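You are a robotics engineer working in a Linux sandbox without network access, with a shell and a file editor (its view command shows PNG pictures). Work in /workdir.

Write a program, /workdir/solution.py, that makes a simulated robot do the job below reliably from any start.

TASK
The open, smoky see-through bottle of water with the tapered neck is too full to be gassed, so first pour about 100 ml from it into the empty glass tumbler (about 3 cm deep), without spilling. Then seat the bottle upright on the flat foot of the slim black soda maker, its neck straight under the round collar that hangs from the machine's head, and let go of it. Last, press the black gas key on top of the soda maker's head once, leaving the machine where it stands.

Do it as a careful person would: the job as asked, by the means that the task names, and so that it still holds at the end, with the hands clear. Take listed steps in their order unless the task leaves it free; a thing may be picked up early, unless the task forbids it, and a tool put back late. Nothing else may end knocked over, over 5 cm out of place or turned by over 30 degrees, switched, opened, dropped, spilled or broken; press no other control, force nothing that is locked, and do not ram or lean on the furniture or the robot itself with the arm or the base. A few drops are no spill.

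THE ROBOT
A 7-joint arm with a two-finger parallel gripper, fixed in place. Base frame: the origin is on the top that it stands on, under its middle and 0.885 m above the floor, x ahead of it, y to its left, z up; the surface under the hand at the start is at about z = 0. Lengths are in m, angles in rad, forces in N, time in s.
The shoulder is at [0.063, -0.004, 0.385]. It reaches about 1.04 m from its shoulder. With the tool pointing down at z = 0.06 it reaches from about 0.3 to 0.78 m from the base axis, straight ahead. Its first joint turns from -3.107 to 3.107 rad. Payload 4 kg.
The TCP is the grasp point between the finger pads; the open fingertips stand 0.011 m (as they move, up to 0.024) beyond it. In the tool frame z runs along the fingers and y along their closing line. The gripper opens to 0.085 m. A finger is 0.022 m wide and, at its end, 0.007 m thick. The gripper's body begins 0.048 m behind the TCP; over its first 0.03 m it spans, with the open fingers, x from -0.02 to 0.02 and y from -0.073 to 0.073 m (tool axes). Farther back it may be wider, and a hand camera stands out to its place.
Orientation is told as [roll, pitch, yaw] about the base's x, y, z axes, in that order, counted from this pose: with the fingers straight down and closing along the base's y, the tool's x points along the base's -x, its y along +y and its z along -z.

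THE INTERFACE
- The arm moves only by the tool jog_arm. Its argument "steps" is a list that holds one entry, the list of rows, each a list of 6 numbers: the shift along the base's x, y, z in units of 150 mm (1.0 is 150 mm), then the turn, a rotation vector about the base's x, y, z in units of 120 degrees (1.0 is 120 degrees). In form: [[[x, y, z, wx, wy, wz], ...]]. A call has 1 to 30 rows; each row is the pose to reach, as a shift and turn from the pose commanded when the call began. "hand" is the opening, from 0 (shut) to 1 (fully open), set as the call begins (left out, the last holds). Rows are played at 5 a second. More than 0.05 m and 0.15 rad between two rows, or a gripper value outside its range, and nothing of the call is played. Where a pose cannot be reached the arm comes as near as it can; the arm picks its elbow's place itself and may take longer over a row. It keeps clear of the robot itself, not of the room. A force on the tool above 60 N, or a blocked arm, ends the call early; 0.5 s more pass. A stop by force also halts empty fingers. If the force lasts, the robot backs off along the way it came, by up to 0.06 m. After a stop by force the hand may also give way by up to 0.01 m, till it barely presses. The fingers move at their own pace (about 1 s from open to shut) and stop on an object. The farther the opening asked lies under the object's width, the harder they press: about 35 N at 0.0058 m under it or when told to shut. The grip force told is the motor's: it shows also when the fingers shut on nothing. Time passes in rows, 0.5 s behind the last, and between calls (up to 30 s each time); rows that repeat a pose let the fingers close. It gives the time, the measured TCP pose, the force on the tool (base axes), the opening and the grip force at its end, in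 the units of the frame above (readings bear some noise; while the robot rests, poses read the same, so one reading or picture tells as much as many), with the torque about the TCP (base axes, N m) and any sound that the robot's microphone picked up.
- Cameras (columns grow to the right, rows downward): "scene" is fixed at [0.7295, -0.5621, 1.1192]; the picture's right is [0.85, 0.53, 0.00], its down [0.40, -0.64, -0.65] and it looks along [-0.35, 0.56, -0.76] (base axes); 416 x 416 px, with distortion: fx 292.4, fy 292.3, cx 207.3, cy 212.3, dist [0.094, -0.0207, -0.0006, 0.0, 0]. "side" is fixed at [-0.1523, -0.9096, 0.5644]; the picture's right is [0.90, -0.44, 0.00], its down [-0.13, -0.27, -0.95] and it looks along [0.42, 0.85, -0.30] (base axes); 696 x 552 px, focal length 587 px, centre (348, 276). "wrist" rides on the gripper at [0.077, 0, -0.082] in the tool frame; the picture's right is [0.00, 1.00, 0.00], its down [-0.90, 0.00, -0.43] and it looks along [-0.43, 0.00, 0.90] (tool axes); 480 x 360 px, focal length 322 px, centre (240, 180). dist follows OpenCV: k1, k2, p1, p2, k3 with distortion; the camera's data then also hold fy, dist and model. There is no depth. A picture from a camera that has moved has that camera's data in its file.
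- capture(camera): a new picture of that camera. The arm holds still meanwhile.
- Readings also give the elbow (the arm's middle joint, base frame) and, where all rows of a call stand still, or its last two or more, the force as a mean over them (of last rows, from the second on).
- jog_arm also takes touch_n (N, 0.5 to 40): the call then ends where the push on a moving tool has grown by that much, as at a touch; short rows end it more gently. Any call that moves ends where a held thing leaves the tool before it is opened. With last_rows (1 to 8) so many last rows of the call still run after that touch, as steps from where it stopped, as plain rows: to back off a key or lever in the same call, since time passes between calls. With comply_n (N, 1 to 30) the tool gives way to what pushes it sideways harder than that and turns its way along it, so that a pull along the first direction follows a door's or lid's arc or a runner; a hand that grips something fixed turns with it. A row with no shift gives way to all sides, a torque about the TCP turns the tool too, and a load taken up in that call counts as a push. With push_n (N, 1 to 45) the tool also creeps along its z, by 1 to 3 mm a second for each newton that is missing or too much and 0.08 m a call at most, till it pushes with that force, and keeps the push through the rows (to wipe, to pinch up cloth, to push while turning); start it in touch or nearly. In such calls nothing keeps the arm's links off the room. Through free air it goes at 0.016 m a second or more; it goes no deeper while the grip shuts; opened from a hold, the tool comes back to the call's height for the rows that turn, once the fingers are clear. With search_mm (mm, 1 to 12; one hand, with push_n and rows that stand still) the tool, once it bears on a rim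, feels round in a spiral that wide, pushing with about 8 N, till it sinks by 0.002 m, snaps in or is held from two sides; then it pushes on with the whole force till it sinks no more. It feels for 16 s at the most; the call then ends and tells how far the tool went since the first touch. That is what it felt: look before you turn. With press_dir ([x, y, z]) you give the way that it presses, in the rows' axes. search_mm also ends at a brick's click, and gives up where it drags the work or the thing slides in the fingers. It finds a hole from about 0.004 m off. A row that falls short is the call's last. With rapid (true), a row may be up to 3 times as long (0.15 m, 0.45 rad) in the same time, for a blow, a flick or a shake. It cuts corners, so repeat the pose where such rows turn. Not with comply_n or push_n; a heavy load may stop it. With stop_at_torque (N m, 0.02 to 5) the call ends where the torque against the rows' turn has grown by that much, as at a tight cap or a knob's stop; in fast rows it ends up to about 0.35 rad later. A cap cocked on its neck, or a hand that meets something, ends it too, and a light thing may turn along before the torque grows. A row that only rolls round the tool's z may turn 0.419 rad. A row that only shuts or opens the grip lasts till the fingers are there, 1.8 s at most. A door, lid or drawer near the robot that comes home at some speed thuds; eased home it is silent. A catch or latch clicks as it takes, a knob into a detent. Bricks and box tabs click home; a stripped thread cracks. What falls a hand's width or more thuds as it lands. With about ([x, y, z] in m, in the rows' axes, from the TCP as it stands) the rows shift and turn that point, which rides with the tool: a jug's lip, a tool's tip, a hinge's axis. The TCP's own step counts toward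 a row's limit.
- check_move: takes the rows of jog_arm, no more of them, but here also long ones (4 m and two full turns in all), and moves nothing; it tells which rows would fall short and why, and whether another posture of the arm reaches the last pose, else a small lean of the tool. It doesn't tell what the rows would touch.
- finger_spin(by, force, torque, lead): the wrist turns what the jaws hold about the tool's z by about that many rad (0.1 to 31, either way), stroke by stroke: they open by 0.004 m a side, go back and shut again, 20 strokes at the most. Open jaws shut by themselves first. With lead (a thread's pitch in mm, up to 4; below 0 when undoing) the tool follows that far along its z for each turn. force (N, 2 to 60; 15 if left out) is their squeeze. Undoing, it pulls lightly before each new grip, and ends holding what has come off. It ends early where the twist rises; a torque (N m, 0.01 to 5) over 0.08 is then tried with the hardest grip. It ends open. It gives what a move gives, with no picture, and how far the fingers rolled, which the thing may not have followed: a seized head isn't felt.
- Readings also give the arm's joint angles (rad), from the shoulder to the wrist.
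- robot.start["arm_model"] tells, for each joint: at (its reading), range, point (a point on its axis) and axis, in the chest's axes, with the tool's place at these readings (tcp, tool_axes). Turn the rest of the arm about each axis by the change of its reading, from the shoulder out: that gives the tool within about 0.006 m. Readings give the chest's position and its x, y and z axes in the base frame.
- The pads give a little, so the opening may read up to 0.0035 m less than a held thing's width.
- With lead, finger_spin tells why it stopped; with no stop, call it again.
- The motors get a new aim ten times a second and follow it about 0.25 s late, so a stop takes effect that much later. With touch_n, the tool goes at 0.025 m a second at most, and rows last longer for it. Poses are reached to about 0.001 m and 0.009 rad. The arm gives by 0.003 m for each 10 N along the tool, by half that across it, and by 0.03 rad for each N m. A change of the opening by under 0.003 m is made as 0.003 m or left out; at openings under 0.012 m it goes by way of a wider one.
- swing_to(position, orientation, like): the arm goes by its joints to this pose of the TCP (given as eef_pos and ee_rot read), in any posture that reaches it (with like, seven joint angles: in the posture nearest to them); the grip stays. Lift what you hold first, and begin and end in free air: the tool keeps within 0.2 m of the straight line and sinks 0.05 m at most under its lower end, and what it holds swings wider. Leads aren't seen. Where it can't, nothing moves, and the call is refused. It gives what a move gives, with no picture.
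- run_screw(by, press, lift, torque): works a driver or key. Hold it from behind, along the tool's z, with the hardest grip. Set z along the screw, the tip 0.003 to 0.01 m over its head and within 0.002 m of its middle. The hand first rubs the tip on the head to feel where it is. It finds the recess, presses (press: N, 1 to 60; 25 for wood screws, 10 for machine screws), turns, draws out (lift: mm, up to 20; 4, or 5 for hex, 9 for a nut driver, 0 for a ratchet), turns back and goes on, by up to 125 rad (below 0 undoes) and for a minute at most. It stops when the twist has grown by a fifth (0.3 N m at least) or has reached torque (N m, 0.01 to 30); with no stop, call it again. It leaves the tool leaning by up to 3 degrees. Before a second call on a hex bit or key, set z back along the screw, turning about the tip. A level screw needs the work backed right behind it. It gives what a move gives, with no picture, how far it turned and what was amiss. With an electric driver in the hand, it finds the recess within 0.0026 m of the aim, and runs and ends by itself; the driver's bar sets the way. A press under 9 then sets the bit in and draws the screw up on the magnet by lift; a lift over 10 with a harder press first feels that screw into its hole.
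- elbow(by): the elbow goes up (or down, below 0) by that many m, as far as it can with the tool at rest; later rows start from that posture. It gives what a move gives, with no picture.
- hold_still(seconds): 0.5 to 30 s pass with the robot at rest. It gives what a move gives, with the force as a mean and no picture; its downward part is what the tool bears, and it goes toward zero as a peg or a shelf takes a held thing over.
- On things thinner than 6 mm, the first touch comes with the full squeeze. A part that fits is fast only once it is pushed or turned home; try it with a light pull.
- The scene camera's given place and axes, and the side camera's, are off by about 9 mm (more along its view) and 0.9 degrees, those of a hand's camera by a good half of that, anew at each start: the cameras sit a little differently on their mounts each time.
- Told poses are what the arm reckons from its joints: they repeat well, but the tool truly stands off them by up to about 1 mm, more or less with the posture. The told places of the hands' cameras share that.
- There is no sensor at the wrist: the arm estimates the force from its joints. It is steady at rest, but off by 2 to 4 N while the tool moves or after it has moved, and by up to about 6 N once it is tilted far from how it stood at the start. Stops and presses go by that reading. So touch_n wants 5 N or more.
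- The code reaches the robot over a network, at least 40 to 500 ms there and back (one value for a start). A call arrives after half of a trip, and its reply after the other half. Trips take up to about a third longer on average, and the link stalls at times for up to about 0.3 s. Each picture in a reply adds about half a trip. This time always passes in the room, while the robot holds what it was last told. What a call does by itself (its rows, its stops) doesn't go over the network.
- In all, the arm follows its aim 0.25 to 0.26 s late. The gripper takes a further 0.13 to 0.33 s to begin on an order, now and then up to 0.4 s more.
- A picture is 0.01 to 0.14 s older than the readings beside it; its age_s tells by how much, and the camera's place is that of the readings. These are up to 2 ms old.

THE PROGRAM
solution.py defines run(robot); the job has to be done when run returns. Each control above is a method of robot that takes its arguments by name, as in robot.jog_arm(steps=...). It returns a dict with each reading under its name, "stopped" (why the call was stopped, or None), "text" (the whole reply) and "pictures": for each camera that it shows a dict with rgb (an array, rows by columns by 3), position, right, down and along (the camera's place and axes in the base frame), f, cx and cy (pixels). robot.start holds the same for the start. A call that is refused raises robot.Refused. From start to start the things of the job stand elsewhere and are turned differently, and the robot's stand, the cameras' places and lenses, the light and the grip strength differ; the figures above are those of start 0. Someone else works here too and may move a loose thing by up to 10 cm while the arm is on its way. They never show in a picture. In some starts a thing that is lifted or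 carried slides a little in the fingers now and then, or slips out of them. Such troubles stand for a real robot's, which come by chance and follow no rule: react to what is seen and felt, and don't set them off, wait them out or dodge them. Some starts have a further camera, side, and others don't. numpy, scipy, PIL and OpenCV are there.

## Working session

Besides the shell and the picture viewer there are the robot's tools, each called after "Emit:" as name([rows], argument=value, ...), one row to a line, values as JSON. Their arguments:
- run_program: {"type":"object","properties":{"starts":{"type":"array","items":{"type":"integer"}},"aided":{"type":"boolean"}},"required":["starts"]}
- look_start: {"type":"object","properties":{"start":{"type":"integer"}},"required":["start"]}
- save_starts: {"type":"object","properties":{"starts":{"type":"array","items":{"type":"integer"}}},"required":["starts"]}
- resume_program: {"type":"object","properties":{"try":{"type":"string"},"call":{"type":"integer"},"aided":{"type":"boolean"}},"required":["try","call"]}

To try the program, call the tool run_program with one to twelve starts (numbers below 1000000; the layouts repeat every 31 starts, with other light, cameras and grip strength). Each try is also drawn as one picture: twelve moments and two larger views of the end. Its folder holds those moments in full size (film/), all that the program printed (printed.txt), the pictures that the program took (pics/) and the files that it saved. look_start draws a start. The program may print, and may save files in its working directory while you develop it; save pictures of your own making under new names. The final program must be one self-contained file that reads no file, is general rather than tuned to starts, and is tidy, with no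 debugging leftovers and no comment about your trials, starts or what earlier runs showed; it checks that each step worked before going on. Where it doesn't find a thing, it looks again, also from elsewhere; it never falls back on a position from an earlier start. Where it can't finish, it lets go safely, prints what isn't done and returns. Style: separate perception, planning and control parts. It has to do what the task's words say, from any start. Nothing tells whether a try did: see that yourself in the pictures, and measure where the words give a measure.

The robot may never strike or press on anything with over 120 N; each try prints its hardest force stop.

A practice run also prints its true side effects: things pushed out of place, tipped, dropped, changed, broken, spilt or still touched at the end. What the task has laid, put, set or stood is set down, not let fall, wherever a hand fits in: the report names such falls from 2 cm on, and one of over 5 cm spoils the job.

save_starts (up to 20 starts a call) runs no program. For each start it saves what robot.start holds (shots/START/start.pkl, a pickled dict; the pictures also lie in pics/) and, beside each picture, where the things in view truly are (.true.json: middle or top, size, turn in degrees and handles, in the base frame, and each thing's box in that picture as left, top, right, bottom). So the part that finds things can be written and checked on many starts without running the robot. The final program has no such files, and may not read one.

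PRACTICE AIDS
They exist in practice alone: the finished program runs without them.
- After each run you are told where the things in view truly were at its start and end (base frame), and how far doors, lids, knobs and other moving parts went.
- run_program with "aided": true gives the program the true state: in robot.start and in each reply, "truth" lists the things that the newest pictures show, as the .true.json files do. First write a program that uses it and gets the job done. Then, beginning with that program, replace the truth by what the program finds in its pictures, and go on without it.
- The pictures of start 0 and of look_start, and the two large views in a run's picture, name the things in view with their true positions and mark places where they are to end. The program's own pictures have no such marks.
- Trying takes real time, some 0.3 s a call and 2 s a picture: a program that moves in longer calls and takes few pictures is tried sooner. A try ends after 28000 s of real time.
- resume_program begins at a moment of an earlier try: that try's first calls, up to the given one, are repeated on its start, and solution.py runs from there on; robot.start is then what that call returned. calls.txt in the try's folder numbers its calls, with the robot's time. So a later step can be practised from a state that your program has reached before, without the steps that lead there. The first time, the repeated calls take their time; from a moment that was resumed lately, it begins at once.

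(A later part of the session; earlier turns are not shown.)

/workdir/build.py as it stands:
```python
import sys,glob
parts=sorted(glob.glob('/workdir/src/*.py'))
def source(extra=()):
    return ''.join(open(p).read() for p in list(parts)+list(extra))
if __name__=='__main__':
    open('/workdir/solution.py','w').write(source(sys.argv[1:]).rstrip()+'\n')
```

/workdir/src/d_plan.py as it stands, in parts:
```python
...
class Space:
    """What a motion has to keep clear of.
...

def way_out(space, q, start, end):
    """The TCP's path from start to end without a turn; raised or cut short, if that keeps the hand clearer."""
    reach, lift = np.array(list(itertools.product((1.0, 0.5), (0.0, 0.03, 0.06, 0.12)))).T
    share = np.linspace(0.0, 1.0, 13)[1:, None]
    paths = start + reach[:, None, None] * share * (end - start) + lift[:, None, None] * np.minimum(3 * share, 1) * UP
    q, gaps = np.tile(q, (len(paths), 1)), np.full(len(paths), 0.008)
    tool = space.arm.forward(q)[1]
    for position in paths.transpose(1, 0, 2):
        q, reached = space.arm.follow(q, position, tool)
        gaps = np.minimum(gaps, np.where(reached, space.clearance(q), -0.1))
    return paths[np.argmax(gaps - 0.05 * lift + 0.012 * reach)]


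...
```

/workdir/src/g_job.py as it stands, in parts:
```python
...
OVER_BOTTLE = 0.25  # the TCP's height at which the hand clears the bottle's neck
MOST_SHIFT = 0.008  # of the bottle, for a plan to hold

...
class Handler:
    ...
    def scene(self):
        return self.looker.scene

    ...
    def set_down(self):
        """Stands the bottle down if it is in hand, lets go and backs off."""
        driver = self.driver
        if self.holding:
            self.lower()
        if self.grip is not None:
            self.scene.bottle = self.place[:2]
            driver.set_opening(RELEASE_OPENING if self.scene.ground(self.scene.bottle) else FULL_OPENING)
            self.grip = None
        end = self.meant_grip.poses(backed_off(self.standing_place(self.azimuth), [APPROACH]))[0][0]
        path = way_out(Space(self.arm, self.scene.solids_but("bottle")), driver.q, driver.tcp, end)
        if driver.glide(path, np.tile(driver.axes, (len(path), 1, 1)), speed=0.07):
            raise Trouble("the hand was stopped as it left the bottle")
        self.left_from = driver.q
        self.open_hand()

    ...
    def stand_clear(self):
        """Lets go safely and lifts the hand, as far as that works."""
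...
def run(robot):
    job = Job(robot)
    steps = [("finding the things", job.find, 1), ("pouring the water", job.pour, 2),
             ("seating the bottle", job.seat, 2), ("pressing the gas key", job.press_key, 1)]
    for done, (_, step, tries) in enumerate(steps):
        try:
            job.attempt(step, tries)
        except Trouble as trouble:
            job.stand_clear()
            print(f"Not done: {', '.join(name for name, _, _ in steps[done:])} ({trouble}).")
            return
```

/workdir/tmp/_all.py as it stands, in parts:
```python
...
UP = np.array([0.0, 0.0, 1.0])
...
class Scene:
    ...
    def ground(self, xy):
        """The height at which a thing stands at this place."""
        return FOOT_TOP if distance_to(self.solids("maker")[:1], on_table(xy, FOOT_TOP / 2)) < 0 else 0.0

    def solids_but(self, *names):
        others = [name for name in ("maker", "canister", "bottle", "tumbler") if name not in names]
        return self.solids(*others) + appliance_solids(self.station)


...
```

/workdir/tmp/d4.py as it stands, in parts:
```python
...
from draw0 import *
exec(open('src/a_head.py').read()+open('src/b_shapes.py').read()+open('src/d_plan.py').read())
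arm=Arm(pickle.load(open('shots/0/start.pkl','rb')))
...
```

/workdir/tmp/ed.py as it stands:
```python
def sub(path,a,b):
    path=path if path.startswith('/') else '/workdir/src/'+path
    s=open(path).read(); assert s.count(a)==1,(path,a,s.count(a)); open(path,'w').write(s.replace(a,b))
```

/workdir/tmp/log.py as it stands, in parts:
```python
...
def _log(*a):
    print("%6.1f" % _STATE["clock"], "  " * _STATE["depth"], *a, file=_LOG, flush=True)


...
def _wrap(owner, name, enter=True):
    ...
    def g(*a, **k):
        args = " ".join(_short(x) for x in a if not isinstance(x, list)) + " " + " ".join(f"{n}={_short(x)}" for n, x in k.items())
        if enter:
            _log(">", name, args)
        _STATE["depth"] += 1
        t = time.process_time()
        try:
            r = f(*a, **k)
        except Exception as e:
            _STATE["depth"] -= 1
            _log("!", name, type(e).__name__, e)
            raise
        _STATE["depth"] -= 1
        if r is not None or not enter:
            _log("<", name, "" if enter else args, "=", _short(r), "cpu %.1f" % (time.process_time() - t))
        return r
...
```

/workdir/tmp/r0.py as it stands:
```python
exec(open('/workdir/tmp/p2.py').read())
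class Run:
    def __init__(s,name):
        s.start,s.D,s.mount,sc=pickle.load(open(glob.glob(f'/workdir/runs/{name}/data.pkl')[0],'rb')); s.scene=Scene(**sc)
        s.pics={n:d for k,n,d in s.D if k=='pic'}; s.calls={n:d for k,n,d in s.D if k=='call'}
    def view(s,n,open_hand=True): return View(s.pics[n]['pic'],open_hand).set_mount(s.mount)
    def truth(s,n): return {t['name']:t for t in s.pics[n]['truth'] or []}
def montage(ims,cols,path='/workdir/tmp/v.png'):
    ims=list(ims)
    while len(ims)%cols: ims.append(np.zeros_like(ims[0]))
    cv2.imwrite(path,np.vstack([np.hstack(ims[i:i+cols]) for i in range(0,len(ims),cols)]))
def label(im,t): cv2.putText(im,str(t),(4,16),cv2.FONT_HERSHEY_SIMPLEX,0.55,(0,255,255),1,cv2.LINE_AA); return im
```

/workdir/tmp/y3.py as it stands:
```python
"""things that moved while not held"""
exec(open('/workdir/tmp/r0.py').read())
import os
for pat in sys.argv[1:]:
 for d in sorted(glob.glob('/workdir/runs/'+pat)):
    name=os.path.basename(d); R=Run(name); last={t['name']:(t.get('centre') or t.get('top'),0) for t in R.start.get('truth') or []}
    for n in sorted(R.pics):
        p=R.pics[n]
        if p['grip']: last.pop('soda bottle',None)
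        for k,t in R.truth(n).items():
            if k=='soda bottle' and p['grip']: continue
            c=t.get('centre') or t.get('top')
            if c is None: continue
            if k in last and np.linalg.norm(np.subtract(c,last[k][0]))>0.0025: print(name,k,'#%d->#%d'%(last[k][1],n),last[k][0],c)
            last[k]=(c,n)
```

View /workdir/tmp/v.png

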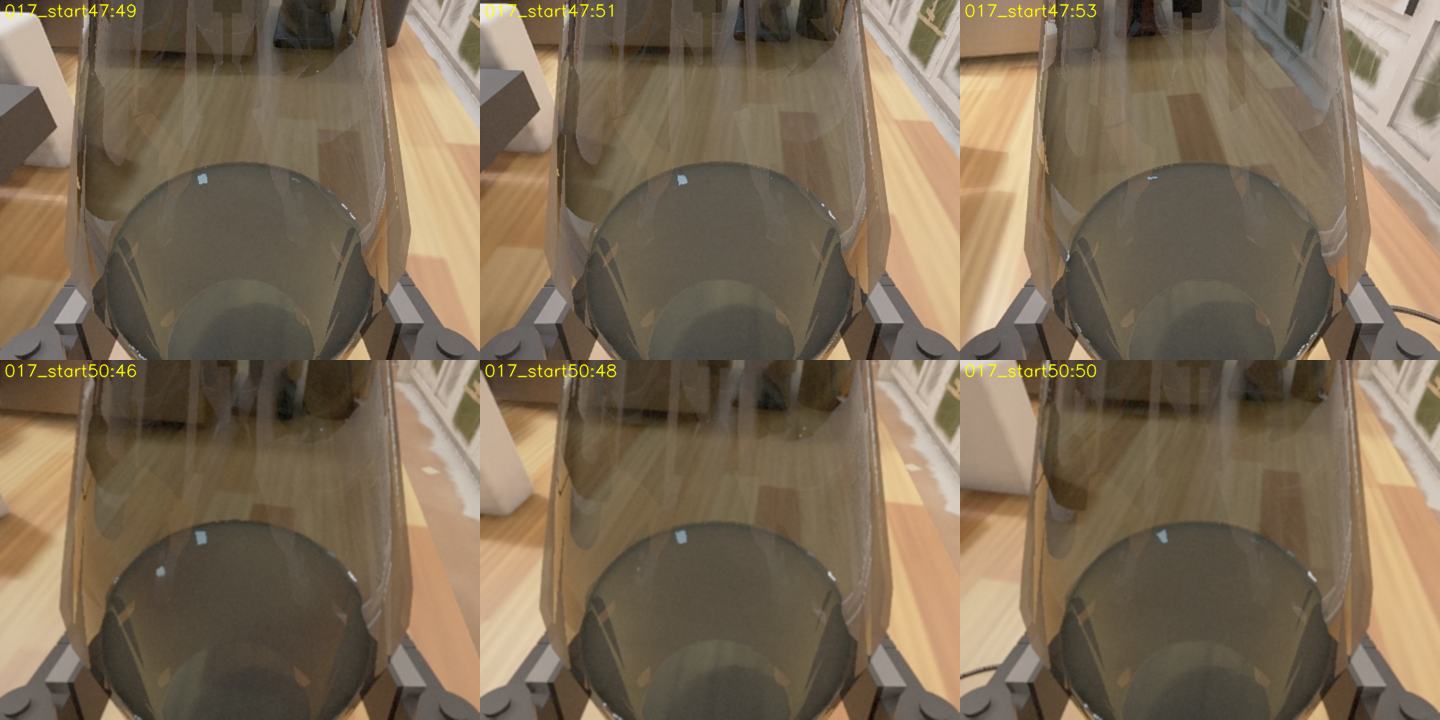

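```bash
cd /workdir && cat > /tmp/e.py <<'EOF'
exec(open('/workdir/tmp/ed.py').read())
sub('d_plan.py','''def way_out(space, q, start, end):
    """The TCP's path from start to end without a turn; raised or cut short, if that keeps the hand clearer."""
''','''def way_out(space, q, start, end, rise):
    """The TCP's path from start to `rise` above end; at another height or cut short, if that keeps the hand clearer."""
''')
sub('d_plan.py',"gaps - 0.05 * lift + 0.012 * reach","gaps - 0.05 * np.abs(lift - rise) + 0.012 * reach")
sub('d_plan.py',"np.minimum(3 * share, 1) * UP","np.minimum(4 * share, 1) * UP")
sub('g_job.py','''        path = way_out(Space(self.arm, self.scene.solids_but("bottle")), driver.q, driver.tcp, end)
''','''        rise = 0.0 if self.scene.ground(self.scene.bottle) else OVER_RIM
        path = way_out(Space(self.arm, self.scene.solids_but("bottle")), driver.q, driver.tcp, end, rise)
''')
sub('g_job.py','''MOST_SHIFT = 0.008''','''OVER_RIM = 0.03  # the rise from a grasp that takes the fingers above the tumbler's rim
MOST_SHIFT = 0.008''')
EOF
python /tmp/e.py; python build.py tmp/log.py tmp/fault.py
```

```text
(no output)
```

Emit:
run_program(starts=[47,50,62,69], aided=true)

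```text
start 47: the program ran to its end; ended at 503 s after 251 calls; force stops 0; side effects: none; picture: runs/018_start47/film.png
truly, at the start (base frame, m): soda bottle middle [0.438, 0.359, 0.111], turned 105.0 degrees; tumbler middle [0.368, -0.035, 0.046], turned -164.0 degrees; soda maker stand top [0.312, 0.625, 0.016], turned 0.0 degrees; soda maker gas key middle [0.312, 0.65, 0.34], slid to -0.0 (shut 0.0, open 0.004); ice maker ice key middle [-0.09, 0.585, 0.416], slid to -0.0 (shut 0.0, open 0.004); ice maker lid middle [0.119, 0.635, 0.407], turned to -0.0 degrees (shut 0.0, open 100.0); coffee machine lid middle [-0.254, 0.392, 0.346], turned to -0.0 degrees (shut 0.0, open 100.0); ice maker middle [0.04, 0.635, 0.205], turned 90.0 degrees; soda maker bottle collar middle [0.312, 0.625, 0.269], slid to 0.0 (shut 0.0, open 0.03); ice maker plug middle [-0.06, 0.297, 0.09], turned 180.0 degrees; coffee machine middle [-0.255, 0.398, 0.167], turned 180.0 degrees
truly, at the end (base frame, m): soda bottle middle [0.313, 0.626, 0.127], turned 63.0 degrees; tumbler middle [0.379, -0.057, 0.046], turned -153.0 degrees; ice maker lid middle [0.119, 0.635, 0.407], turned to -0.0 degrees (shut 0.0, open 100.0); soda maker bottle collar middle [0.312, 0.625, 0.269], slid to 0.0001 (shut 0.0, open 0.03); coffee canister lid middle [0.422, 0.63, 0.21], turned 180.0 degrees; soda maker middle [0.316, 0.67, 0.19], turned 0.0 degrees; ice maker ice key middle [-0.09, 0.585, 0.416], slid to -0.0 (shut 0.0, open 0.004)
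truly, parts that move: soda maker gas key slides from 0 (shut) to 4 (open) mm: -0 at the start, -0 to 4 on the way, -0 at the end; ice maker ice key slides from 0 (shut) to 4 (open) mm: -0 at the start, -0 to -0 on the way, -0 at the end; ice maker lid turns from 0 (shut) to 100 (open) degrees: -0 at the start, -0 to -0 on the way, -0 at the end; coffee machine lid turns from 0 (shut) to 100 (open) degrees: -0 at the start, -0 to -0 on the way, -0 at the end; soda maker bottle collar slides from 0 (shut) to 30 (open) mm: 0 at the start, 0 to 0.1 on the way, 0.1 at the end

start 50: the program ran to its end; ended at 514 s after 245 calls; force stops 0; side effects: none; picture: runs/018_start50/film.png
truly, at the start (base frame, m): soda bottle middle [0.509, 0.196, 0.111], turned -172.0 degrees; tumbler middle [0.35, -0.006, 0.046], turned 123.0 degrees; soda maker stand top [0.412, 0.625, 0.016], turned 0.0 degrees; soda maker gas key middle [0.412, 0.65, 0.34], slid to -0.0 (shut 0.0, open 0.004)
truly, at the end (base frame, m): soda bottle middle [0.412, 0.625, 0.127], turned -161.0 degrees; tumbler middle [0.347, -0.011, 0.046], turned 121.0 degrees; ice maker lid middle [0.219, 0.635, 0.407], turned to -0.0 degrees (shut 0.0, open 100.0); soda maker bottle collar middle [0.412, 0.625, 0.269], slid to 0.0001 (shut 0.0, open 0.03); coffee canister lid middle [0.522, 0.63, 0.21], turned 180.0 degrees; soda maker middle [0.416, 0.67, 0.19], turned 0.0 degrees; ice maker ice key middle [0.01, 0.585, 0.416], slid to -0.0 (shut 0.0, open 0.004)
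truly, parts that move: soda maker gas key slides from 0 (shut) to 4 (open) mm: -0 at the start, -0 to 4 on the way, -0 at the end; ice maker lid turns from 0 (shut) to 100 (open) degrees: -0 at the start, -0 to -0 on the way, -0 at the end; soda maker bottle collar slides from 0 (shut) to 30 (open) mm: 0 at the start, 0 to 0.1 on the way, 0.1 at the end; ice maker ice key slides from 0 (shut) to 4 (open) mm: -0 at the start, -0 to -0 on the way, -0 at the end; coffee machine lid turns from 0 (shut) to 100 (open) degrees: -0 at the start, -0 to -0 on the way, -0 at the end

start 62: the program ran to its end; ended at 514 s after 247 calls; force stops 0; side effects: glass was pushed out of place; picture: runs/018_start62/film.png
truly, at the start (base frame, m): soda bottle middle [0.334, -0.013, 0.111], turned -90.0 degrees; tumbler middle [0.215, -0.318, 0.046], turned 178.0 degrees; soda maker stand top [0.733, 0.151, 0.016], turned -45.0 degrees; soda maker gas key middle [0.751, 0.168, 0.34], slid to -0.0 (shut 0.0, open 0.004)
truly, at the end (base frame, m): soda bottle middle [0.732, 0.148, 0.127], turned -115.0 degrees; tumbler middle [0.19, -0.381, 0.046], turned -116.0 degrees; soda maker stand top [0.733, 0.151, 0.016], turned -45.0 degrees; soda maker gas key middle [0.751, 0.168, 0.34], slid to -0.0 (shut 0.0, open 0.004); ice maker lid middle [0.603, 0.295, 0.407], turned to -0.0 degrees (shut 0.0, open 100.0); soda maker bottle collar middle [0.733, 0.151, 0.269], slid to 0.0001 (shut 0.0, open 0.03); coffee canister lid middle [0.815, 0.076, 0.21], turned 135.0 degrees; soda maker middle [0.768, 0.18, 0.19], turned -45.0 degrees; ice maker ice key middle [0.421, 0.407, 0.416], slid to -0.0 (shut 0.0, open 0.004)
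truly, parts that move: soda maker gas key slides from 0 (shut) to 4 (open) mm: -0 at the start, -0 to 4 on the way, -0 at the end; ice maker lid turns from 0 (shut) to 100 (open) degrees: -0 at the start, -0 to -0 on the way, -0 at the end; ice maker ice key slides from 0 (shut) to 4 (open) mm: -0 at the start, -0 to -0 on the way, -0 at the end; coffee machine lid turns from 0 (shut) to 100 (open) degrees: -0 at the start, -0 to -0 on the way, -0 at the end; soda maker bottle collar slides from 0 (shut) to 30 (open) mm: 0 at the start, 0 to 0.1 on the way, 0.1 at the end

start 69: the program ran to its end; ended at 385 s after 206 calls; force stops 0; side effects: none; picture: runs/018_start69/film.png
truly, at the start (base frame, m): soda bottle middle [0.148, 0.391, 0.111], turned 165.0 degrees; tumbler middle [0.206, 0.255, 0.046], turned 65.0 degrees; soda maker stand top [0.486, 0.54, 0.016], turned -45.0 degrees; soda maker gas key middle [0.503, 0.557, 0.34], slid to -0.0 (shut 0.0, open 0.004); ice maker lid middle [0.356, 0.684, 0.407], turned to -0.0 degrees (shut 0.0, open 100.0); soda maker bottle collar middle [0.486, 0.54, 0.269], slid to 0.0 (shut 0.0, open 0.03)
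truly, at the end (base frame, m): soda bottle middle [0.484, 0.538, 0.127], turned 78.0 degrees; tumbler middle [0.206, 0.255, 0.046], turned 65.0 degrees; soda maker gas key middle [0.503, 0.557, 0.34], slid to -0.0 (shut 0.0, open 0.004); ice maker lid middle [0.356, 0.684, 0.407], turned to -0.0 degrees (shut 0.0, open 100.0); soda maker bottle collar middle [0.486, 0.54, 0.269], slid to 0.0 (shut 0.0, open 0.03); coffee canister lid middle [0.567, 0.465, 0.21], turned 135.0 degrees; soda maker middle [0.52, 0.569, 0.19], turned -45.0 degrees; ice maker ice key middle [0.173, 0.795, 0.416], slid to -0.0 (shut 0.0, open 0.004)
truly, parts that move: soda maker gas key slides from 0 (shut) to 4 (open) mm: -0 at the start, -0 to 4 on the way, -0 at the end; ice maker lid turns from 0 (shut) to 100 (open) degrees: -0 at the start, -0 to -0 on the way, -0 at the end; soda maker bottle collar slides from 0 (shut) to 30 (open) mm: 0 at the start, 0 to 0 on the way, 0 at the end; ice maker ice key slides from 0 (shut) to 4 (open) mm: -0 at the start, -0 to -0 on the way, -0 at the end
```

```bash
cd /workdir && python tmp/B.py '018*' 2>&1 | grep -v "NOT located" | cut -c1-200; python tmp/y3.py '018*'
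```

```text
== 018_start47  end  502.9 
    56.3 ! look_at Trouble no free way to that pose
     56.3  survey again
    156.7 < rim_missing [0.4368, 0.0077] [0.3177, -0.0082, 0.0154] <(3, 3)> = True cpu 0.0
    156.7 ! check_grip Setback the tumbler is not in its place
    166.7 < rim_missing [0.4368, 0.0077] [0.3173, -0.0078, 0.0] <(3, 3)> = True cpu 0.0
    172.0 < locate_tumbler = False cpu 0.0
   #76 tumbler moved [0.368, -0.035, 0.046] [0.377, -0.055, 0.046]
   #81 tumbler moved [0.377, -0.055, 0.046] [0.379, -0.057, 0.046]
   levels [0.1174, 0.0938] poured [96] in hand [[75, 97]] grasps 5 swings 65 bottle err max 1.9 held min 0.55 seat off 1.4 maker err 0.7
== 018_start50  end  514.0 
     90.6  #42 shift [ -1.1 -13.2] 0.3deg 0.90 
    109.1 < rim_missing [0.2868, 0.0671] [0.4024, 0.0373, 0.0151] <(3, 3)> = True cpu 0.0
    109.1 ! check_grip Setback the tumbler is not in its place
    119.2 < rim_missing [0.2868, 0.0671] [0.3999, 0.0376, 0.0] <(3, 3)> = True cpu 0.0
    125.0 < locate_tumbler = False cpu 0.0
    167.7  #81 shift [ -1.3 -14.2] -0.1deg 0.82 
    178.6  #87 shift [-1.5 -4. ] -2.4deg 0.82 
    178.6 ! check_grip Setback the bottle slid in the fingers
    227.9  #109 shift [  1.3 -13.7] -0.8deg 0.84 
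    227.9 ! check_grip Setback the bottle slid in the fingers
    309.0  #141 shift [-2.8 -0.2] -1.7deg 0.57 
    383.5  #178 shift [ 0.6 -5.6] -1.4deg 0.94 
    419.1  #198 shift [ 1. -5.] -1.9deg 0.90 
   #52 tumbler moved [0.35, -0.006, 0.046] [0.346, -0.01, 0.048]
   #57 tumbler moved [0.346, -0.01, 0.048] [0.345, -0.011, 0.047]
   #81 tumbler moved [0.345, -0.011, 0.047] [0.347, -0.011, 0.046]
   levels [0.1177, 0.0959] poured [89] in hand [[85, 90]] grasps 6 swings 48 bottle err max 2.4 held min 0.53 seat off 0.0 maker err 0.5
== 018_start62  end  514.4 
    110.8 < rim_missing [0.2258, -0.4073] [0.1535, -0.3116, 0.0147] <(3, 3)> = True cpu 0.0
    110.8 ! check_grip Setback the tumbler is not in its place
    121.3 < rim_missing [0.2258, -0.4073] [0.1549, -0.3105, 0.0] <(3, 3)> = True cpu 0.0
    126.8 < locate_tumbler = False cpu 0.0
    285.7  #129 shift [ 3.1 -0.9] -1.3deg 0.55 
    343.0  #161 shift [-14.1 -17.2] 0.2deg 0.80 
    343.0 ! check_grip Setback the bottle slid in the fingers
    474.2  #231 shift [3.1 0.1] -0.5deg 0.85 
   #46 tumbler moved [0.215, -0.318, 0.046] [0.211, -0.325, 0.046]
   #48 tumbler moved [0.211, -0.325, 0.046] [0.211, -0.326, 0.047]
   #50 tumbler moved [0.211, -0.326, 0.047] [0.199, -0.354, 0.047]
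   #52 tumbler moved [0.199, -0.354, 0.047] [0.19, -0.38, 0.046]
   #57 tumbler moved [0.19, -0.38, 0.046] [0.19, -0.381, 0.046]
   levels [0.1167, 0.0914] poured [103] in hand [[65, 101]] grasps 6 swings 34 bottle err max 2.1 held min 0.53 seat off 3.2 maker err 1.4
== 018_start69  end  384.8 
     84.1  #45 shift [ 1.  -3.7] -3.2deg 0.93 
     86.5  #47 shift [ 0.  -2.3] -0.2deg 0.93 ERR [-0.6 -0.2  3.4] -2deg
     89.7  #49 shift [ 0.4 -4.9] -2.7deg 0.90 
    101.8 < rim_missing [0.2751, 0.2057] [0.3865, 0.2515, 0.015] <(3, 3)> = True cpu 0.0
    101.8 ! check_grip Setback the tumbler is not in its place
    111.1 < rim_missing [0.2751, 0.2057] [0.3844, 0.2556, 0.0] <(3, 3)> = True cpu 0.0
    115.7 < locate_tumbler = False cpu 0.0
    152.7  #87 shift [ 1.2 -6.6] -0.0deg 0.71 ERR [ 0.4 -0.4 -4.8] 0deg
    155.2  #89 shift [-0.3  5.5] 0.5deg 0.83 
    218.9  #115 shift [ 0.6 -4.7] -4.4deg 0.56 
    227.8  #120 shift [-0.5 -4. ] -1.7deg 0.58 
    324.5  #171 shift [-2.7  0.6] 0.4deg 0.87 
   levels [0.1173, 0.0905] poured [109] in hand [[67, 86, 112]] grasps 4 swings 35 bottle err max 2.1 held min 0.53 seat off 2.8 maker err 0.6
018_start47 tumbler #74->#76 [0.368, -0.035, 0.046] [0.377, -0.055, 0.046]
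018_start47 tumbler #76->#81 [0.377, -0.055, 0.046] [0.379, -0.057, 0.046]
018_start50 tumbler #50->#52 [0.35, -0.006, 0.046] [0.346, -0.01, 0.048]
018_start62 tumbler #44->#46 [0.215, -0.318, 0.046] [0.211, -0.325, 0.046]
018_start62 tumbler #48->#50 [0.211, -0.326, 0.047] [0.199, -0.354, 0.047]
018_start62 tumbler #50->#52 [0.199, -0.354, 0.047] [0.19, -0.38, 0.046]
```

```bash
cd /workdir && cat > /tmp/e.py <<'EOF'
exec(open('/workdir/tmp/ed.py').read())
sub('g_job.py','''        except Trouble as trouble:
            job.stand_clear()''','''        except Exception as trouble:
            job.stand_clear()''')
sub('/workdir/tmp/log.py','''            _log("!", name, type(e).__name__, e)
''','''            _log("!", name, type(e).__name__, e)
            if not isinstance(e, Trouble):
                _log(traceback.format_exc())
''')
EOF
python /tmp/e.py; python build.py tmp/log.py; awk 'length>120' src/*.py | cut -c1-150
```

```text
        guesses = np.vstack([best, np.repeat(best, 30, 0) + rng.normal(0, size * np.array(step), (30 * keep, len(step)))])
                  box_outline(poses, eye, (-0.1215, 0.1375), (0.072, 0.325), (0.41, 0.41), 0.0, ("front", "right", "back")))
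        maker, share = fit_outline([view], soda_maker_outline, scene.maker, scene.solids_but("maker"), reaches=(6, 3, 2))
            canister, share = search_near(views, canister_outline, scene.canister, scene.solids_but("canister"), distance)
```

Emit:
run_program(starts=[63,64,65,67,70,71,72,73,75,76], aided=true)

```text
start 63: the program ran to its end; ended at 357 s after 188 calls; force stops 0; side effects: none; picture: runs/019_start63/film.png
truly, at the start (base frame, m): soda bottle middle [0.494, 0.035, 0.111], turned 130.0 degrees; tumbler middle [0.215, -0.351, 0.046], turned 51.0 degrees; soda maker stand top [0.733, 0.151, 0.016], turned -45.0 degrees; soda maker gas key middle [0.751, 0.168, 0.34], slid to -0.0 (shut 0.0, open 0.004)
truly, at the end (base frame, m): soda bottle middle [0.735, 0.153, 0.127], turned 102.0 degrees; tumbler middle [0.215, -0.351, 0.046], turned 51.0 degrees; soda maker gas key middle [0.751, 0.168, 0.34], slid to -0.0 (shut 0.0, open 0.004); ice maker lid middle [0.603, 0.295, 0.407], turned to -0.0 degrees (shut 0.0, open 100.0); soda maker bottle collar middle [0.733, 0.151, 0.269], slid to 0.0 (shut 0.0, open 0.03); coffee canister lid middle [0.815, 0.076, 0.21], turned 135.0 degrees; soda maker middle [0.768, 0.18, 0.19], turned -45.0 degrees; ice maker ice key middle [0.421, 0.407, 0.416], slid to -0.0 (shut 0.0, open 0.004); coffee canister middle [0.815, 0.076, 0.1], turned 135.0 degrees; ice maker middle [0.548, 0.35, 0.205], turned 45.0 degrees
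truly, parts that move: soda maker gas key slides from 0 (shut) to 4 (open) mm: -0 at the start, -0 to 4 on the way, -0 at the end; ice maker lid turns from 0 (shut) to 100 (open) degrees: -0 at the start, -0 to -0 on the way, -0 at the end; ice maker ice key slides from 0 (shut) to 4 (open) mm: -0 at the start, -0 to -0 on the way, -0 at the end; coffee machine lid turns from 0 (shut) to 100 (open) degrees: -0 at the start, -0 to -0 on the way, -0 at the end; soda maker bottle collar slides from 0 (shut) to 30 (open) mm: 0 at the start, 0 to 0 on the way, 0 at the end

start 64: the program ran to its end; ended at 597 s after 267 calls; force stops 0; side effects: none; picture: runs/019_start64/film.png
truly, at the start (base frame, m): soda bottle middle [0.229, 0.429, 0.111], turned 1.0 degrees; tumbler middle [0.36, -0.029, 0.046], turned -174.0 degrees; soda maker stand top [0.312, 0.625, 0.016], turned 0.0 degrees; soda maker gas key middle [0.312, 0.65, 0.34], slid to -0.0 (shut 0.0, open 0.004)
truly, at the end (base frame, m): soda bottle middle [0.312, 0.623, 0.127], turned -59.0 degrees; tumbler middle [0.36, -0.029, 0.046], turned -174.0 degrees; soda maker gas key middle [0.312, 0.65, 0.34], slid to -0.0 (shut 0.0, open 0.004); ice maker lid middle [0.119, 0.635, 0.407], turned to -0.0 degrees (shut 0.0, open 100.0); soda maker bottle collar middle [0.312, 0.625, 0.269], slid to 0.0001 (shut 0.0, open 0.03); coffee canister lid middle [0.422, 0.63, 0.21], turned 180.0 degrees; soda maker middle [0.316, 0.67, 0.19], turned 0.0 degrees; ice maker ice key middle [-0.09, 0.585, 0.416], slid to -0.0 (shut 0.0, open 0.004)
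truly, parts that move: soda maker gas key slides from 0 (shut) to 4 (open) mm: -0 at the start, -0 to 4 on the way, -0 at the end; ice maker lid turns from 0 (shut) to 100 (open) degrees: -0 at the start, -0 to -0 on the way, -0 at the end; ice maker ice key slides from 0 (shut) to 4 (open) mm: -0 at the start, -0 to -0 on the way, -0 at the end; soda maker bottle collar slides from 0 (shut) to 30 (open) mm: 0 at the start, 0 to 0.1 on the way, 0.1 at the end

start 65: the program ran to its end; ended at 254 s after 114 calls; force stops 0; side effects: none; picture: runs/019_start65/film.png
truly, at the start (base frame, m): soda bottle middle [0.218, 0.429, 0.111], turned -72.0 degrees; tumbler middle [0.14, 0.276, 0.046], turned -116.0 degrees; soda maker stand top [0.486, 0.54, 0.016], turned -45.0 degrees; soda maker gas key middle [0.503, 0.557, 0.34], slid to -0.0 (shut 0.0, open 0.004); ice maker lid middle [0.356, 0.684, 0.407], turned to -0.0 degrees (shut 0.0, open 100.0); ice maker ice key middle [0.173, 0.795, 0.416], slid to -0.0 (shut 0.0, open 0.004)
truly, at the end (base frame, m): soda bottle middle [0.486, 0.54, 0.127], turned -142.0 degrees; tumbler middle [0.14, 0.276, 0.046], turned -116.0 degrees; soda maker gas key middle [0.503, 0.557, 0.34], slid to -0.0 (shut 0.0, open 0.004); ice maker lid middle [0.356, 0.684, 0.407], turned to -0.0 degrees (shut 0.0, open 100.0); soda maker bottle collar middle [0.486, 0.54, 0.269], slid to 0.0 (shut 0.0, open 0.03); coffee canister lid middle [0.567, 0.465, 0.21], turned 135.0 degrees; soda maker middle [0.52, 0.569, 0.19], turned -45.0 degrees; ice maker ice key middle [0.173, 0.795, 0.416], slid to -0.0 (shut 0.0, open 0.004)
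truly, parts that move: soda maker gas key slides from 0 (shut) to 4 (open) mm: -0 at the start, -0 to 4 on the way, -0 at the end; ice maker lid turns from 0 (shut) to 100 (open) degrees: -0 at the start, -0 to -0 on the way, -0 at the end; ice maker ice key slides from 0 (shut) to 4 (open) mm: -0 at the start, -0 to -0 on the way, -0 at the end; soda maker bottle collar slides from 0 (shut) to 30 (open) mm: 0 at the start, 0 to 0 on the way, 0 at the end

start 67: the program ran to its end; ended at 404 s after 192 calls; force stops 0; side effects: none; picture: runs/019_start67/film.png
truly, at the start (base frame, m): soda bottle middle [0.516, -0.02, 0.111], turned -29.0 degrees; tumbler middle [0.272, 0.287, 0.046], turned -51.0 degrees; soda maker stand top [0.775, 0.038, 0.016], turned -90.0 degrees; soda maker gas key middle [0.8, 0.038, 0.34], slid to -0.0 (shut 0.0, open 0.004)
truly, at the end (base frame, m): soda bottle middle [0.778, 0.039, 0.127], turned -72.0 degrees; tumbler middle [0.272, 0.287, 0.046], turned -51.0 degrees; ice maker lid middle [0.785, 0.232, 0.407], turned to -0.0 degrees (shut 0.0, open 100.0); coffee canister lid middle [0.78, -0.072, 0.21], turned 90.0 degrees; soda maker middle [0.82, 0.035, 0.19], turned -90.0 degrees; ice maker ice key middle [0.735, 0.44, 0.416], slid to -0.0 (shut 0.0, open 0.004)
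truly, parts that move: soda maker gas key slides from 0 (shut) to 4 (open) mm: -0 at the start, -0 to 4 on the way, -0 at the end; coffee machine lid turns from 0 (shut) to 100 (open) degrees: -0 at the start, -0 to -0 on the way, -0 at the end; ice maker ice key slides from 0 (shut) to 4 (open) mm: -0 at the start, -0 to -0 on the way, -0 at the end; ice maker lid turns from 0 (shut) to 100 (open) degrees: -0 at the start, -0 to -0 on the way, -0 at the end; soda maker bottle collar slides from 0 (shut) to 30 (open) mm: 0 at the start, 0 to 0 on the way, 0 at the end

start 70: the program ran to its end; ended at 309 s after 147 calls; force stops 0; side effects: none; picture: runs/019_start70/film.png
truly, at the start (base frame, m): soda bottle middle [0.504, 0.387, 0.111], turned 55.0 degrees; tumbler middle [0.02, 0.372, 0.046], turned 95.0 degrees; soda maker stand top [0.521, 0.575, 0.016], turned -45.0 degrees; soda maker gas key middle [0.539, 0.593, 0.34], slid to -0.0 (shut 0.0, open 0.004)
truly, at the end (base frame, m): soda bottle middle [0.521, 0.577, 0.127], turned 4.0 degrees; soda maker gas key middle [0.539, 0.593, 0.34], slid to -0.0 (shut 0.0, open 0.004); ice maker lid middle [0.391, 0.719, 0.407], turned to -0.0 degrees (shut 0.0, open 100.0); soda maker bottle collar middle [0.521, 0.575, 0.269], slid to 0.0 (shut 0.0, open 0.03); coffee canister lid middle [0.602, 0.501, 0.21], turned 135.0 degrees; soda maker middle [0.555, 0.604, 0.19], turned -45.0 degrees; ice maker ice key middle [0.209, 0.831, 0.416], slid to -0.0 (shut 0.0, open 0.004)
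truly, parts that move: soda maker gas key slides from 0 (shut) to 4 (open) mm: -0 at the start, -0 to 4 on the way, -0 at the end; ice maker lid turns from 0 (shut) to 100 (open) degrees: -0 at the start, -0 to -0 on the way, -0 at the end; soda maker bottle collar slides from 0 (shut) to 30 (open) mm: 0 at the start, 0 to 0 on the way, 0 at the end; ice maker ice key slides from 0 (shut) to 4 (open) mm: -0 at the start, -0 to -0 on the way, -0 at the end

start 71: the program ran to its end; ended at 332 s after 153 calls; force stops 0; side effects: none; picture: runs/019_start71/film.png
truly, at the start (base frame, m): soda bottle middle [0.51, 0.037, 0.111], turned -93.0 degrees; tumbler middle [0.181, 0.257, 0.046], turned -143.0 degrees; soda maker stand top [0.775, 0.038, 0.016], turned -90.0 degrees; soda maker gas key middle [0.8, 0.038, 0.34], slid to -0.0 (shut 0.0, open 0.004); ice maker lid middle [0.785, 0.232, 0.407], turned to -0.0 degrees (shut 0.0, open 100.0); ice maker ice key middle [0.735, 0.44, 0.416], slid to -0.0 (shut 0.0, open 0.004)
truly, at the end (base frame, m): tumbler middle [0.181, 0.257, 0.046], turned -143.0 degrees; ice maker lid middle [0.785, 0.232, 0.407], turned to -0.0 degrees (shut 0.0, open 100.0); coffee canister lid middle [0.78, -0.072, 0.21], turned 90.0 degrees; soda maker middle [0.82, 0.035, 0.19], turned -90.0 degrees; ice maker ice key middle [0.735, 0.44, 0.416], slid to -0.0 (shut 0.0, open 0.004)
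truly, parts that move: soda maker gas key slides from 0 (shut) to 4 (open) mm: -0 at the start, -0 to 4 on the way, -0 at the end; ice maker lid turns from 0 (shut) to 100 (open) degrees: -0 at the start, -0 to -0 on the way, -0 at the end; ice maker ice key slides from 0 (shut) to 4 (open) mm: -0 at the start, -0 to -0 on the way, -0 at the end; coffee machine lid turns from 0 (shut) to 100 (open) degrees: -0 at the start, -0 to -0 on the way, -0 at the end; soda maker bottle collar slides from 0 (shut) to 30 (open) mm: 0 at the start, 0 to 0 on the way, 0 at the end

start 72: the program ran to its end; ended at 267 s after 132 calls; force stops 0; side effects: none; picture: runs/019_start72/film.png
truly, at the start (base frame, m): soda bottle middle [0.559, 0.35, 0.111], turned 55.0 degrees; tumbler middle [0.24, 0.266, 0.046], turned 172.0 degrees; soda maker stand top [0.556, 0.54, 0.016], turned -45.0 degrees; soda maker gas key middle [0.574, 0.557, 0.34], slid to -0.0 (shut 0.0, open 0.004); ice maker lid middle [0.427, 0.684, 0.407], turned to -0.0 degrees (shut 0.0, open 100.0); soda maker bottle collar middle [0.556, 0.54, 0.269], slid to 0.0 (shut 0.0, open 0.03)
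truly, at the end (base frame, m): soda bottle middle [0.557, 0.539, 0.127], turned 35.0 degrees; tumbler middle [0.24, 0.266, 0.046], turned 172.0 degrees; ice maker lid middle [0.427, 0.684, 0.407], turned to -0.0 degrees (shut 0.0, open 100.0); soda maker bottle collar middle [0.557, 0.54, 0.269], slid to 0.0 (shut 0.0, open 0.03); coffee canister lid middle [0.638, 0.465, 0.21], turned 135.0 degrees; soda maker middle [0.591, 0.569, 0.19], turned -45.0 degrees; ice maker ice key middle [0.244, 0.795, 0.416], slid to -0.0 (shut 0.0, open 0.004)
truly, parts that move: soda maker gas key slides from 0 (shut) to 4 (open) mm: -0 at the start, -0 to 4 on the way, -0 at the end; ice maker lid turns from 0 (shut) to 100 (open) degrees: -0 at the start, -0 to -0 on the way, -0 at the end; soda maker bottle collar slides from 0 (shut) to 30 (open) mm: 0 at the start, 0 to 0 on the way, 0 at the end; ice maker ice key slides from 0 (shut) to 4 (open) mm: -0 at the start, -0 to -0 on the way, -0 at the end

start 73: the program ran to its end; ended at 363 s after 184 calls; force stops 0; side effects: none; picture: runs/019_start73/film.png
truly, at the start (base frame, m): soda bottle middle [0.389, 0.235, 0.111], turned 171.0 degrees; tumbler middle [0.34, -0.012, 0.046], turned -86.0 degrees; soda maker stand top [0.312, 0.625, 0.016], turned 0.0 degrees; soda maker gas key middle [0.312, 0.65, 0.34], slid to -0.0 (shut 0.0, open 0.004)
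truly, at the end (base frame, m): soda bottle middle [0.309, 0.625, 0.127], turned 149.0 degrees; tumbler middle [0.34, -0.012, 0.046], turned -86.0 degrees; ice maker lid middle [0.119, 0.635, 0.407], turned to -0.0 degrees (shut 0.0, open 100.0); coffee canister lid middle [0.422, 0.63, 0.21], turned 180.0 degrees; soda maker middle [0.316, 0.67, 0.19], turned 0.0 degrees; ice maker ice key middle [-0.09, 0.585, 0.416], slid to -0.0 (shut 0.0, open 0.004)
truly, parts that move: soda maker gas key slides from 0 (shut) to 4 (open) mm: -0 at the start, -0 to 4 on the way, -0 at the end; ice maker lid turns from 0 (shut) to 100 (open) degrees: -0 at the start, -0 to -0 on the way, -0 at the end; soda maker bottle collar slides from 0 (shut) to 30 (open) mm: 0 at the start, 0 to 0.1 on the way, 0.1 at the end; ice maker ice key slides from 0 (shut) to 4 (open) mm: -0 at the start, -0 to -0 on the way, -0 at the end

start 75: the program ran to its end; ended at 315 s after 163 calls; force stops 0; side effects: none; picture: runs/019_start75/film.png
truly, at the start (base frame, m): soda bottle middle [0.447, 0.4, 0.111], turned -68.0 degrees; tumbler middle [0.443, 0.015, 0.046], turned 84.0 degrees; soda maker stand top [0.312, 0.625, 0.016], turned 0.0 degrees; soda maker gas key middle [0.312, 0.65, 0.34], slid to -0.0 (shut 0.0, open 0.004)
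truly, at the end (base frame, m): soda bottle middle [0.311, 0.627, 0.127], turned -91.0 degrees; tumbler middle [0.443, 0.015, 0.046], turned 84.0 degrees; ice maker lid middle [0.119, 0.635, 0.407], turned to -0.0 degrees (shut 0.0, open 100.0); soda maker bottle collar middle [0.312, 0.625, 0.269], slid to 0.0 (shut 0.0, open 0.03); coffee canister lid middle [0.422, 0.63, 0.21], turned 180.0 degrees; soda maker middle [0.316, 0.67, 0.19], turned 0.0 degrees
truly, parts that move: soda maker gas key slides from 0 (shut) to 4 (open) mm: -0 at the start, -0 to 4 on the way, -0 at the end; ice maker lid turns from 0 (shut) to 100 (open) degrees: -0 at the start, -0 to -0 on the way, -0 at the end; soda maker bottle collar slides from 0 (shut) to 30 (open) mm: 0 at the start, 0 to 0 on the way, 0 at the end

start 76: the program ran to its end; ended at 315 s after 155 calls; force stops 0; side effects: none; picture: runs/019_start76/film.png
truly, at the start (base frame, m): soda bottle middle [0.294, 0.519, 0.111], turned -104.0 degrees; tumbler middle [0.205, 0.187, 0.046], turned 43.0 degrees; soda maker stand top [0.592, 0.646, 0.016], turned -45.0 degrees; soda maker gas key middle [0.61, 0.663, 0.34], slid to -0.0 (shut 0.0, open 0.004)
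truly, at the end (base frame, m): soda bottle middle [0.594, 0.646, 0.127], turned 177.0 degrees; tumbler middle [0.205, 0.187, 0.046], turned 43.0 degrees; soda maker gas key middle [0.61, 0.663, 0.34], slid to -0.0 (shut 0.0, open 0.004); ice maker lid middle [0.462, 0.79, 0.407], turned to -0.0 degrees (shut 0.0, open 100.0); soda maker bottle collar middle [0.592, 0.646, 0.269], slid to 0.0 (shut 0.0, open 0.03); coffee canister lid middle [0.673, 0.571, 0.21], turned 135.0 degrees; soda maker middle [0.626, 0.675, 0.19], turned -45.0 degrees; ice maker ice key middle [0.279, 0.902, 0.416], slid to -0.0 (shut 0.0, open 0.004); coffee canister middle [0.673, 0.571, 0.1], turned 135.0 degrees
truly, parts that move: soda maker gas key slides from 0 (shut) to 4 (open) mm: -0 at the start, -0 to 4 on the way, -0 at the end; ice maker lid turns from 0 (shut) to 100 (open) degrees: -0 at the start, -0 to -0 on the way, -0 at the end; soda maker bottle collar slides from 0 (shut) to 30 (open) mm: 0 at the start, 0 to 0 on the way, 0 at the end; ice maker ice key slides from 0 (shut) to 4 (open) mm: -0 at the start, -0 to -0 on the way, -0 at the end
```

```bash
cd /workdir && python tmp/B.py '019*' 2>&1 | cut -c1-200; python tmp/y3.py '019*'
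```

```text
== 019_start63  end  356.9 
    121.5  #66 shift [  0.6 -15. ] 0.2deg 0.82 
    121.5 ! check_grip Setback the bottle slid in the fingers
    250.5  #128 shift [  3.6 -14.9] 0.3deg 0.87 
    318.0  #170 shift [ 0.4 -2.7] -0.1deg 0.85 
   levels [0.1183, 0.0955] poured [93] in hand [[73, 93]] grasps 4 swings 24 bottle err max 2.2 held min 0.61 seat off 2.8 maker err 2.0
== 019_start64  end  597.0 
     84.2  #35 shift [  8.8 -15. ] -1.5deg 0.93 
    84.2 ! check_grip Setback the bottle slid in the fingers
    107.1  #44 shift [  1.6 -14.6] -1.1deg 0.93 
    134.1  #58 shift [ 0.6 -3.5] -1.2deg 0.92 
    134.1 ! check_grip Setback the bottle slid in the fingers
    159.9  #69 shift [ -0.4 -12.6] -2.7deg 0.90 
    193.5 < rim_missing [0.3596, -0.0303] [0.4632, -0.0481, 0.0157] <(3, 3)> = True cpu 0.0
    193.5 ! check_grip Setback the tumbler is not in its place
    359.9 < rim_missing [0.3597, -0.0303] [0.4575, -0.0227, 0.0143] <(3, 3)> = True cpu 0.0
    359.9 ! check_grip Setback the tumbler is not in its place
    548.8  #248 shift [-1.5 -2.6] 0.0deg 0.91 
   levels [0.118, 0.0925] poured [104] in hand [[70, 103]] grasps 7 swings 36 bottle err max 2.6 held min 0.50 seat off 2.0 maker err 0.5
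== 019_start65  end  254.0 
   levels [0.1174, 0.0927] poured [101] in hand [[80, 102]] grasps 2 swings 22 bottle err max 1.6 held min 0.62 seat off 0.0 maker err 0.3
== 019_start67  end  403.6 
     62.9  #29 shift [  0.3 -15.6] -0.2deg 0.88 
    156.1  #74 shift [ 2.9 -3. ] -4.8deg 0.53 
    169.5  #80 shift [-2.7 -3.4] -2.6deg 0.60 
    271.6  #126 shift [  7.6 -15.9] -0.5deg 0.83 
    271.6 ! check_grip Setback the bottle slid in the fingers
    288.4  #135 shift [  0.5 -15.4] -0.6deg 0.90 
    311.2  #145 shift [ 1.2 -2.8] -1.4deg 0.92 
    311.2 ! check_grip Setback the bottle slid in the fingers
   levels [0.118, 0.0939] poured [98] in hand [[66, 86, 101]] grasps 5 swings 26 bottle err max 2.0 held min 0.53 seat off 3.2 maker err 1.4
== 019_start70  end  308.7 
     34.8  #15 bottle err 5.1 fs
     61.9  #28 bottle err 3.4 s0.75
     68.0  #32 shift [-2.6  0.5] 0.2deg 0.90 
   levels [0.117, 0.0925] poured [100] in hand [[72, 102]] grasps 3 swings 24 bottle err max 5.1 held min 0.69 seat off 2.0 maker err 2.1
== 019_start71  end  332.3 
    121.9  #58 shift [-2.9  0.2] 0.1deg 0.92 
   levels [0.1169, 0.0929] poured [98] in hand [[79, 104]] grasps 3 swings 30 bottle err max 1.8 held min 0.66 seat off 2.2 maker err 1.3
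== 019_start72  end  266.8 
     38.3  #17 bottle err 3.7 fs
    159.0  #73 shift [2.7 0.2] -1.9deg 0.63 
   levels [0.1173, 0.0927] poured [100] in hand [[74, 105]] grasps 3 swings 23 bottle err max 3.7 held min 0.59 seat off 1.4 maker err 1.1
== 019_start73  end  362.6 
     71.0  #35 shift [0.8 2.7] -2.9deg 0.87 
     78.1  #39 shift [-0.4  0.2] -0.4deg 0.90 ERR [-1.1  0.   3.1] 0deg
    181.1  #90 shift [ 0.3 -2.6] -1.5deg 0.48 
    190.3  #95 shift [0.  4.8] -1.7deg 0.53 
    297.9  #153 shift [-0.8  2.3] 0.1deg 0.95 ERR [-1.2  0.9  3.6] 0deg
    301.1  #155 shift [-0.5  2.2] -0.3deg 0.96 ERR [-1.1  0.9  3.3] 0deg
    307.6  #159 shift [-0.8  2.1] -0.1deg 0.92 ERR [-1.1  1.1  3.5] 0deg
    315.4  #163 shift [-0.6  2.9] -0.1deg 0.90 ERR [-0.8  1.9  3.4] 0deg
    317.9  #165 shift [-0.3 -0.4] -0.4deg 0.93 ERR [-0.7  1.8  3.7] -1deg
    322.3  #167 shift [-0.7 -0.4] -0.2deg 0.95 ERR [-0.9  2.   3.8] 0deg
    326.4  #169 shift [-0.9 -0.6] 0.3deg 0.94 ERR [-0.8  0.9  3.5] 0deg
    330.4  #171 shift [-0.8 -0.7] -0.1deg 0.93 ERR [-1.6  1.8  3.3] 0deg
    340.2  #176 bottle err 4.7 fs
   levels [0.1185, 0.0933] poured [103] in hand [[66, 121]] grasps 3 swings 28 bottle err max 4.7 held min 0.48 seat off 3.0 maker err 5.0
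== 019_start75  end  314.7 
   levels [0.1177, 0.093] poured [101] in hand [[66, 103]] grasps 3 swings 22 bottle err max 1.8 held min 0.56 seat off 2.2 maker err 1.8
== 019_start76  end  314.8 
     65.4  #32 shift [  5.9 -16.1] -1.7deg 0.93 
     71.9  #36 shift [  6.7 -17. ] -2.2deg 0.88 
    71.9 ! check_grip Setback the bottle slid in the fingers
     92.0  #46 shift [  0.6 -14.6] 0.0deg 0.95 
   levels [0.118, 0.0886] poured [120] in hand [[53, 121]] grasps 4 swings 18 bottle err max 2.0 held min 0.63 seat off 2.0 maker err 1.8
```

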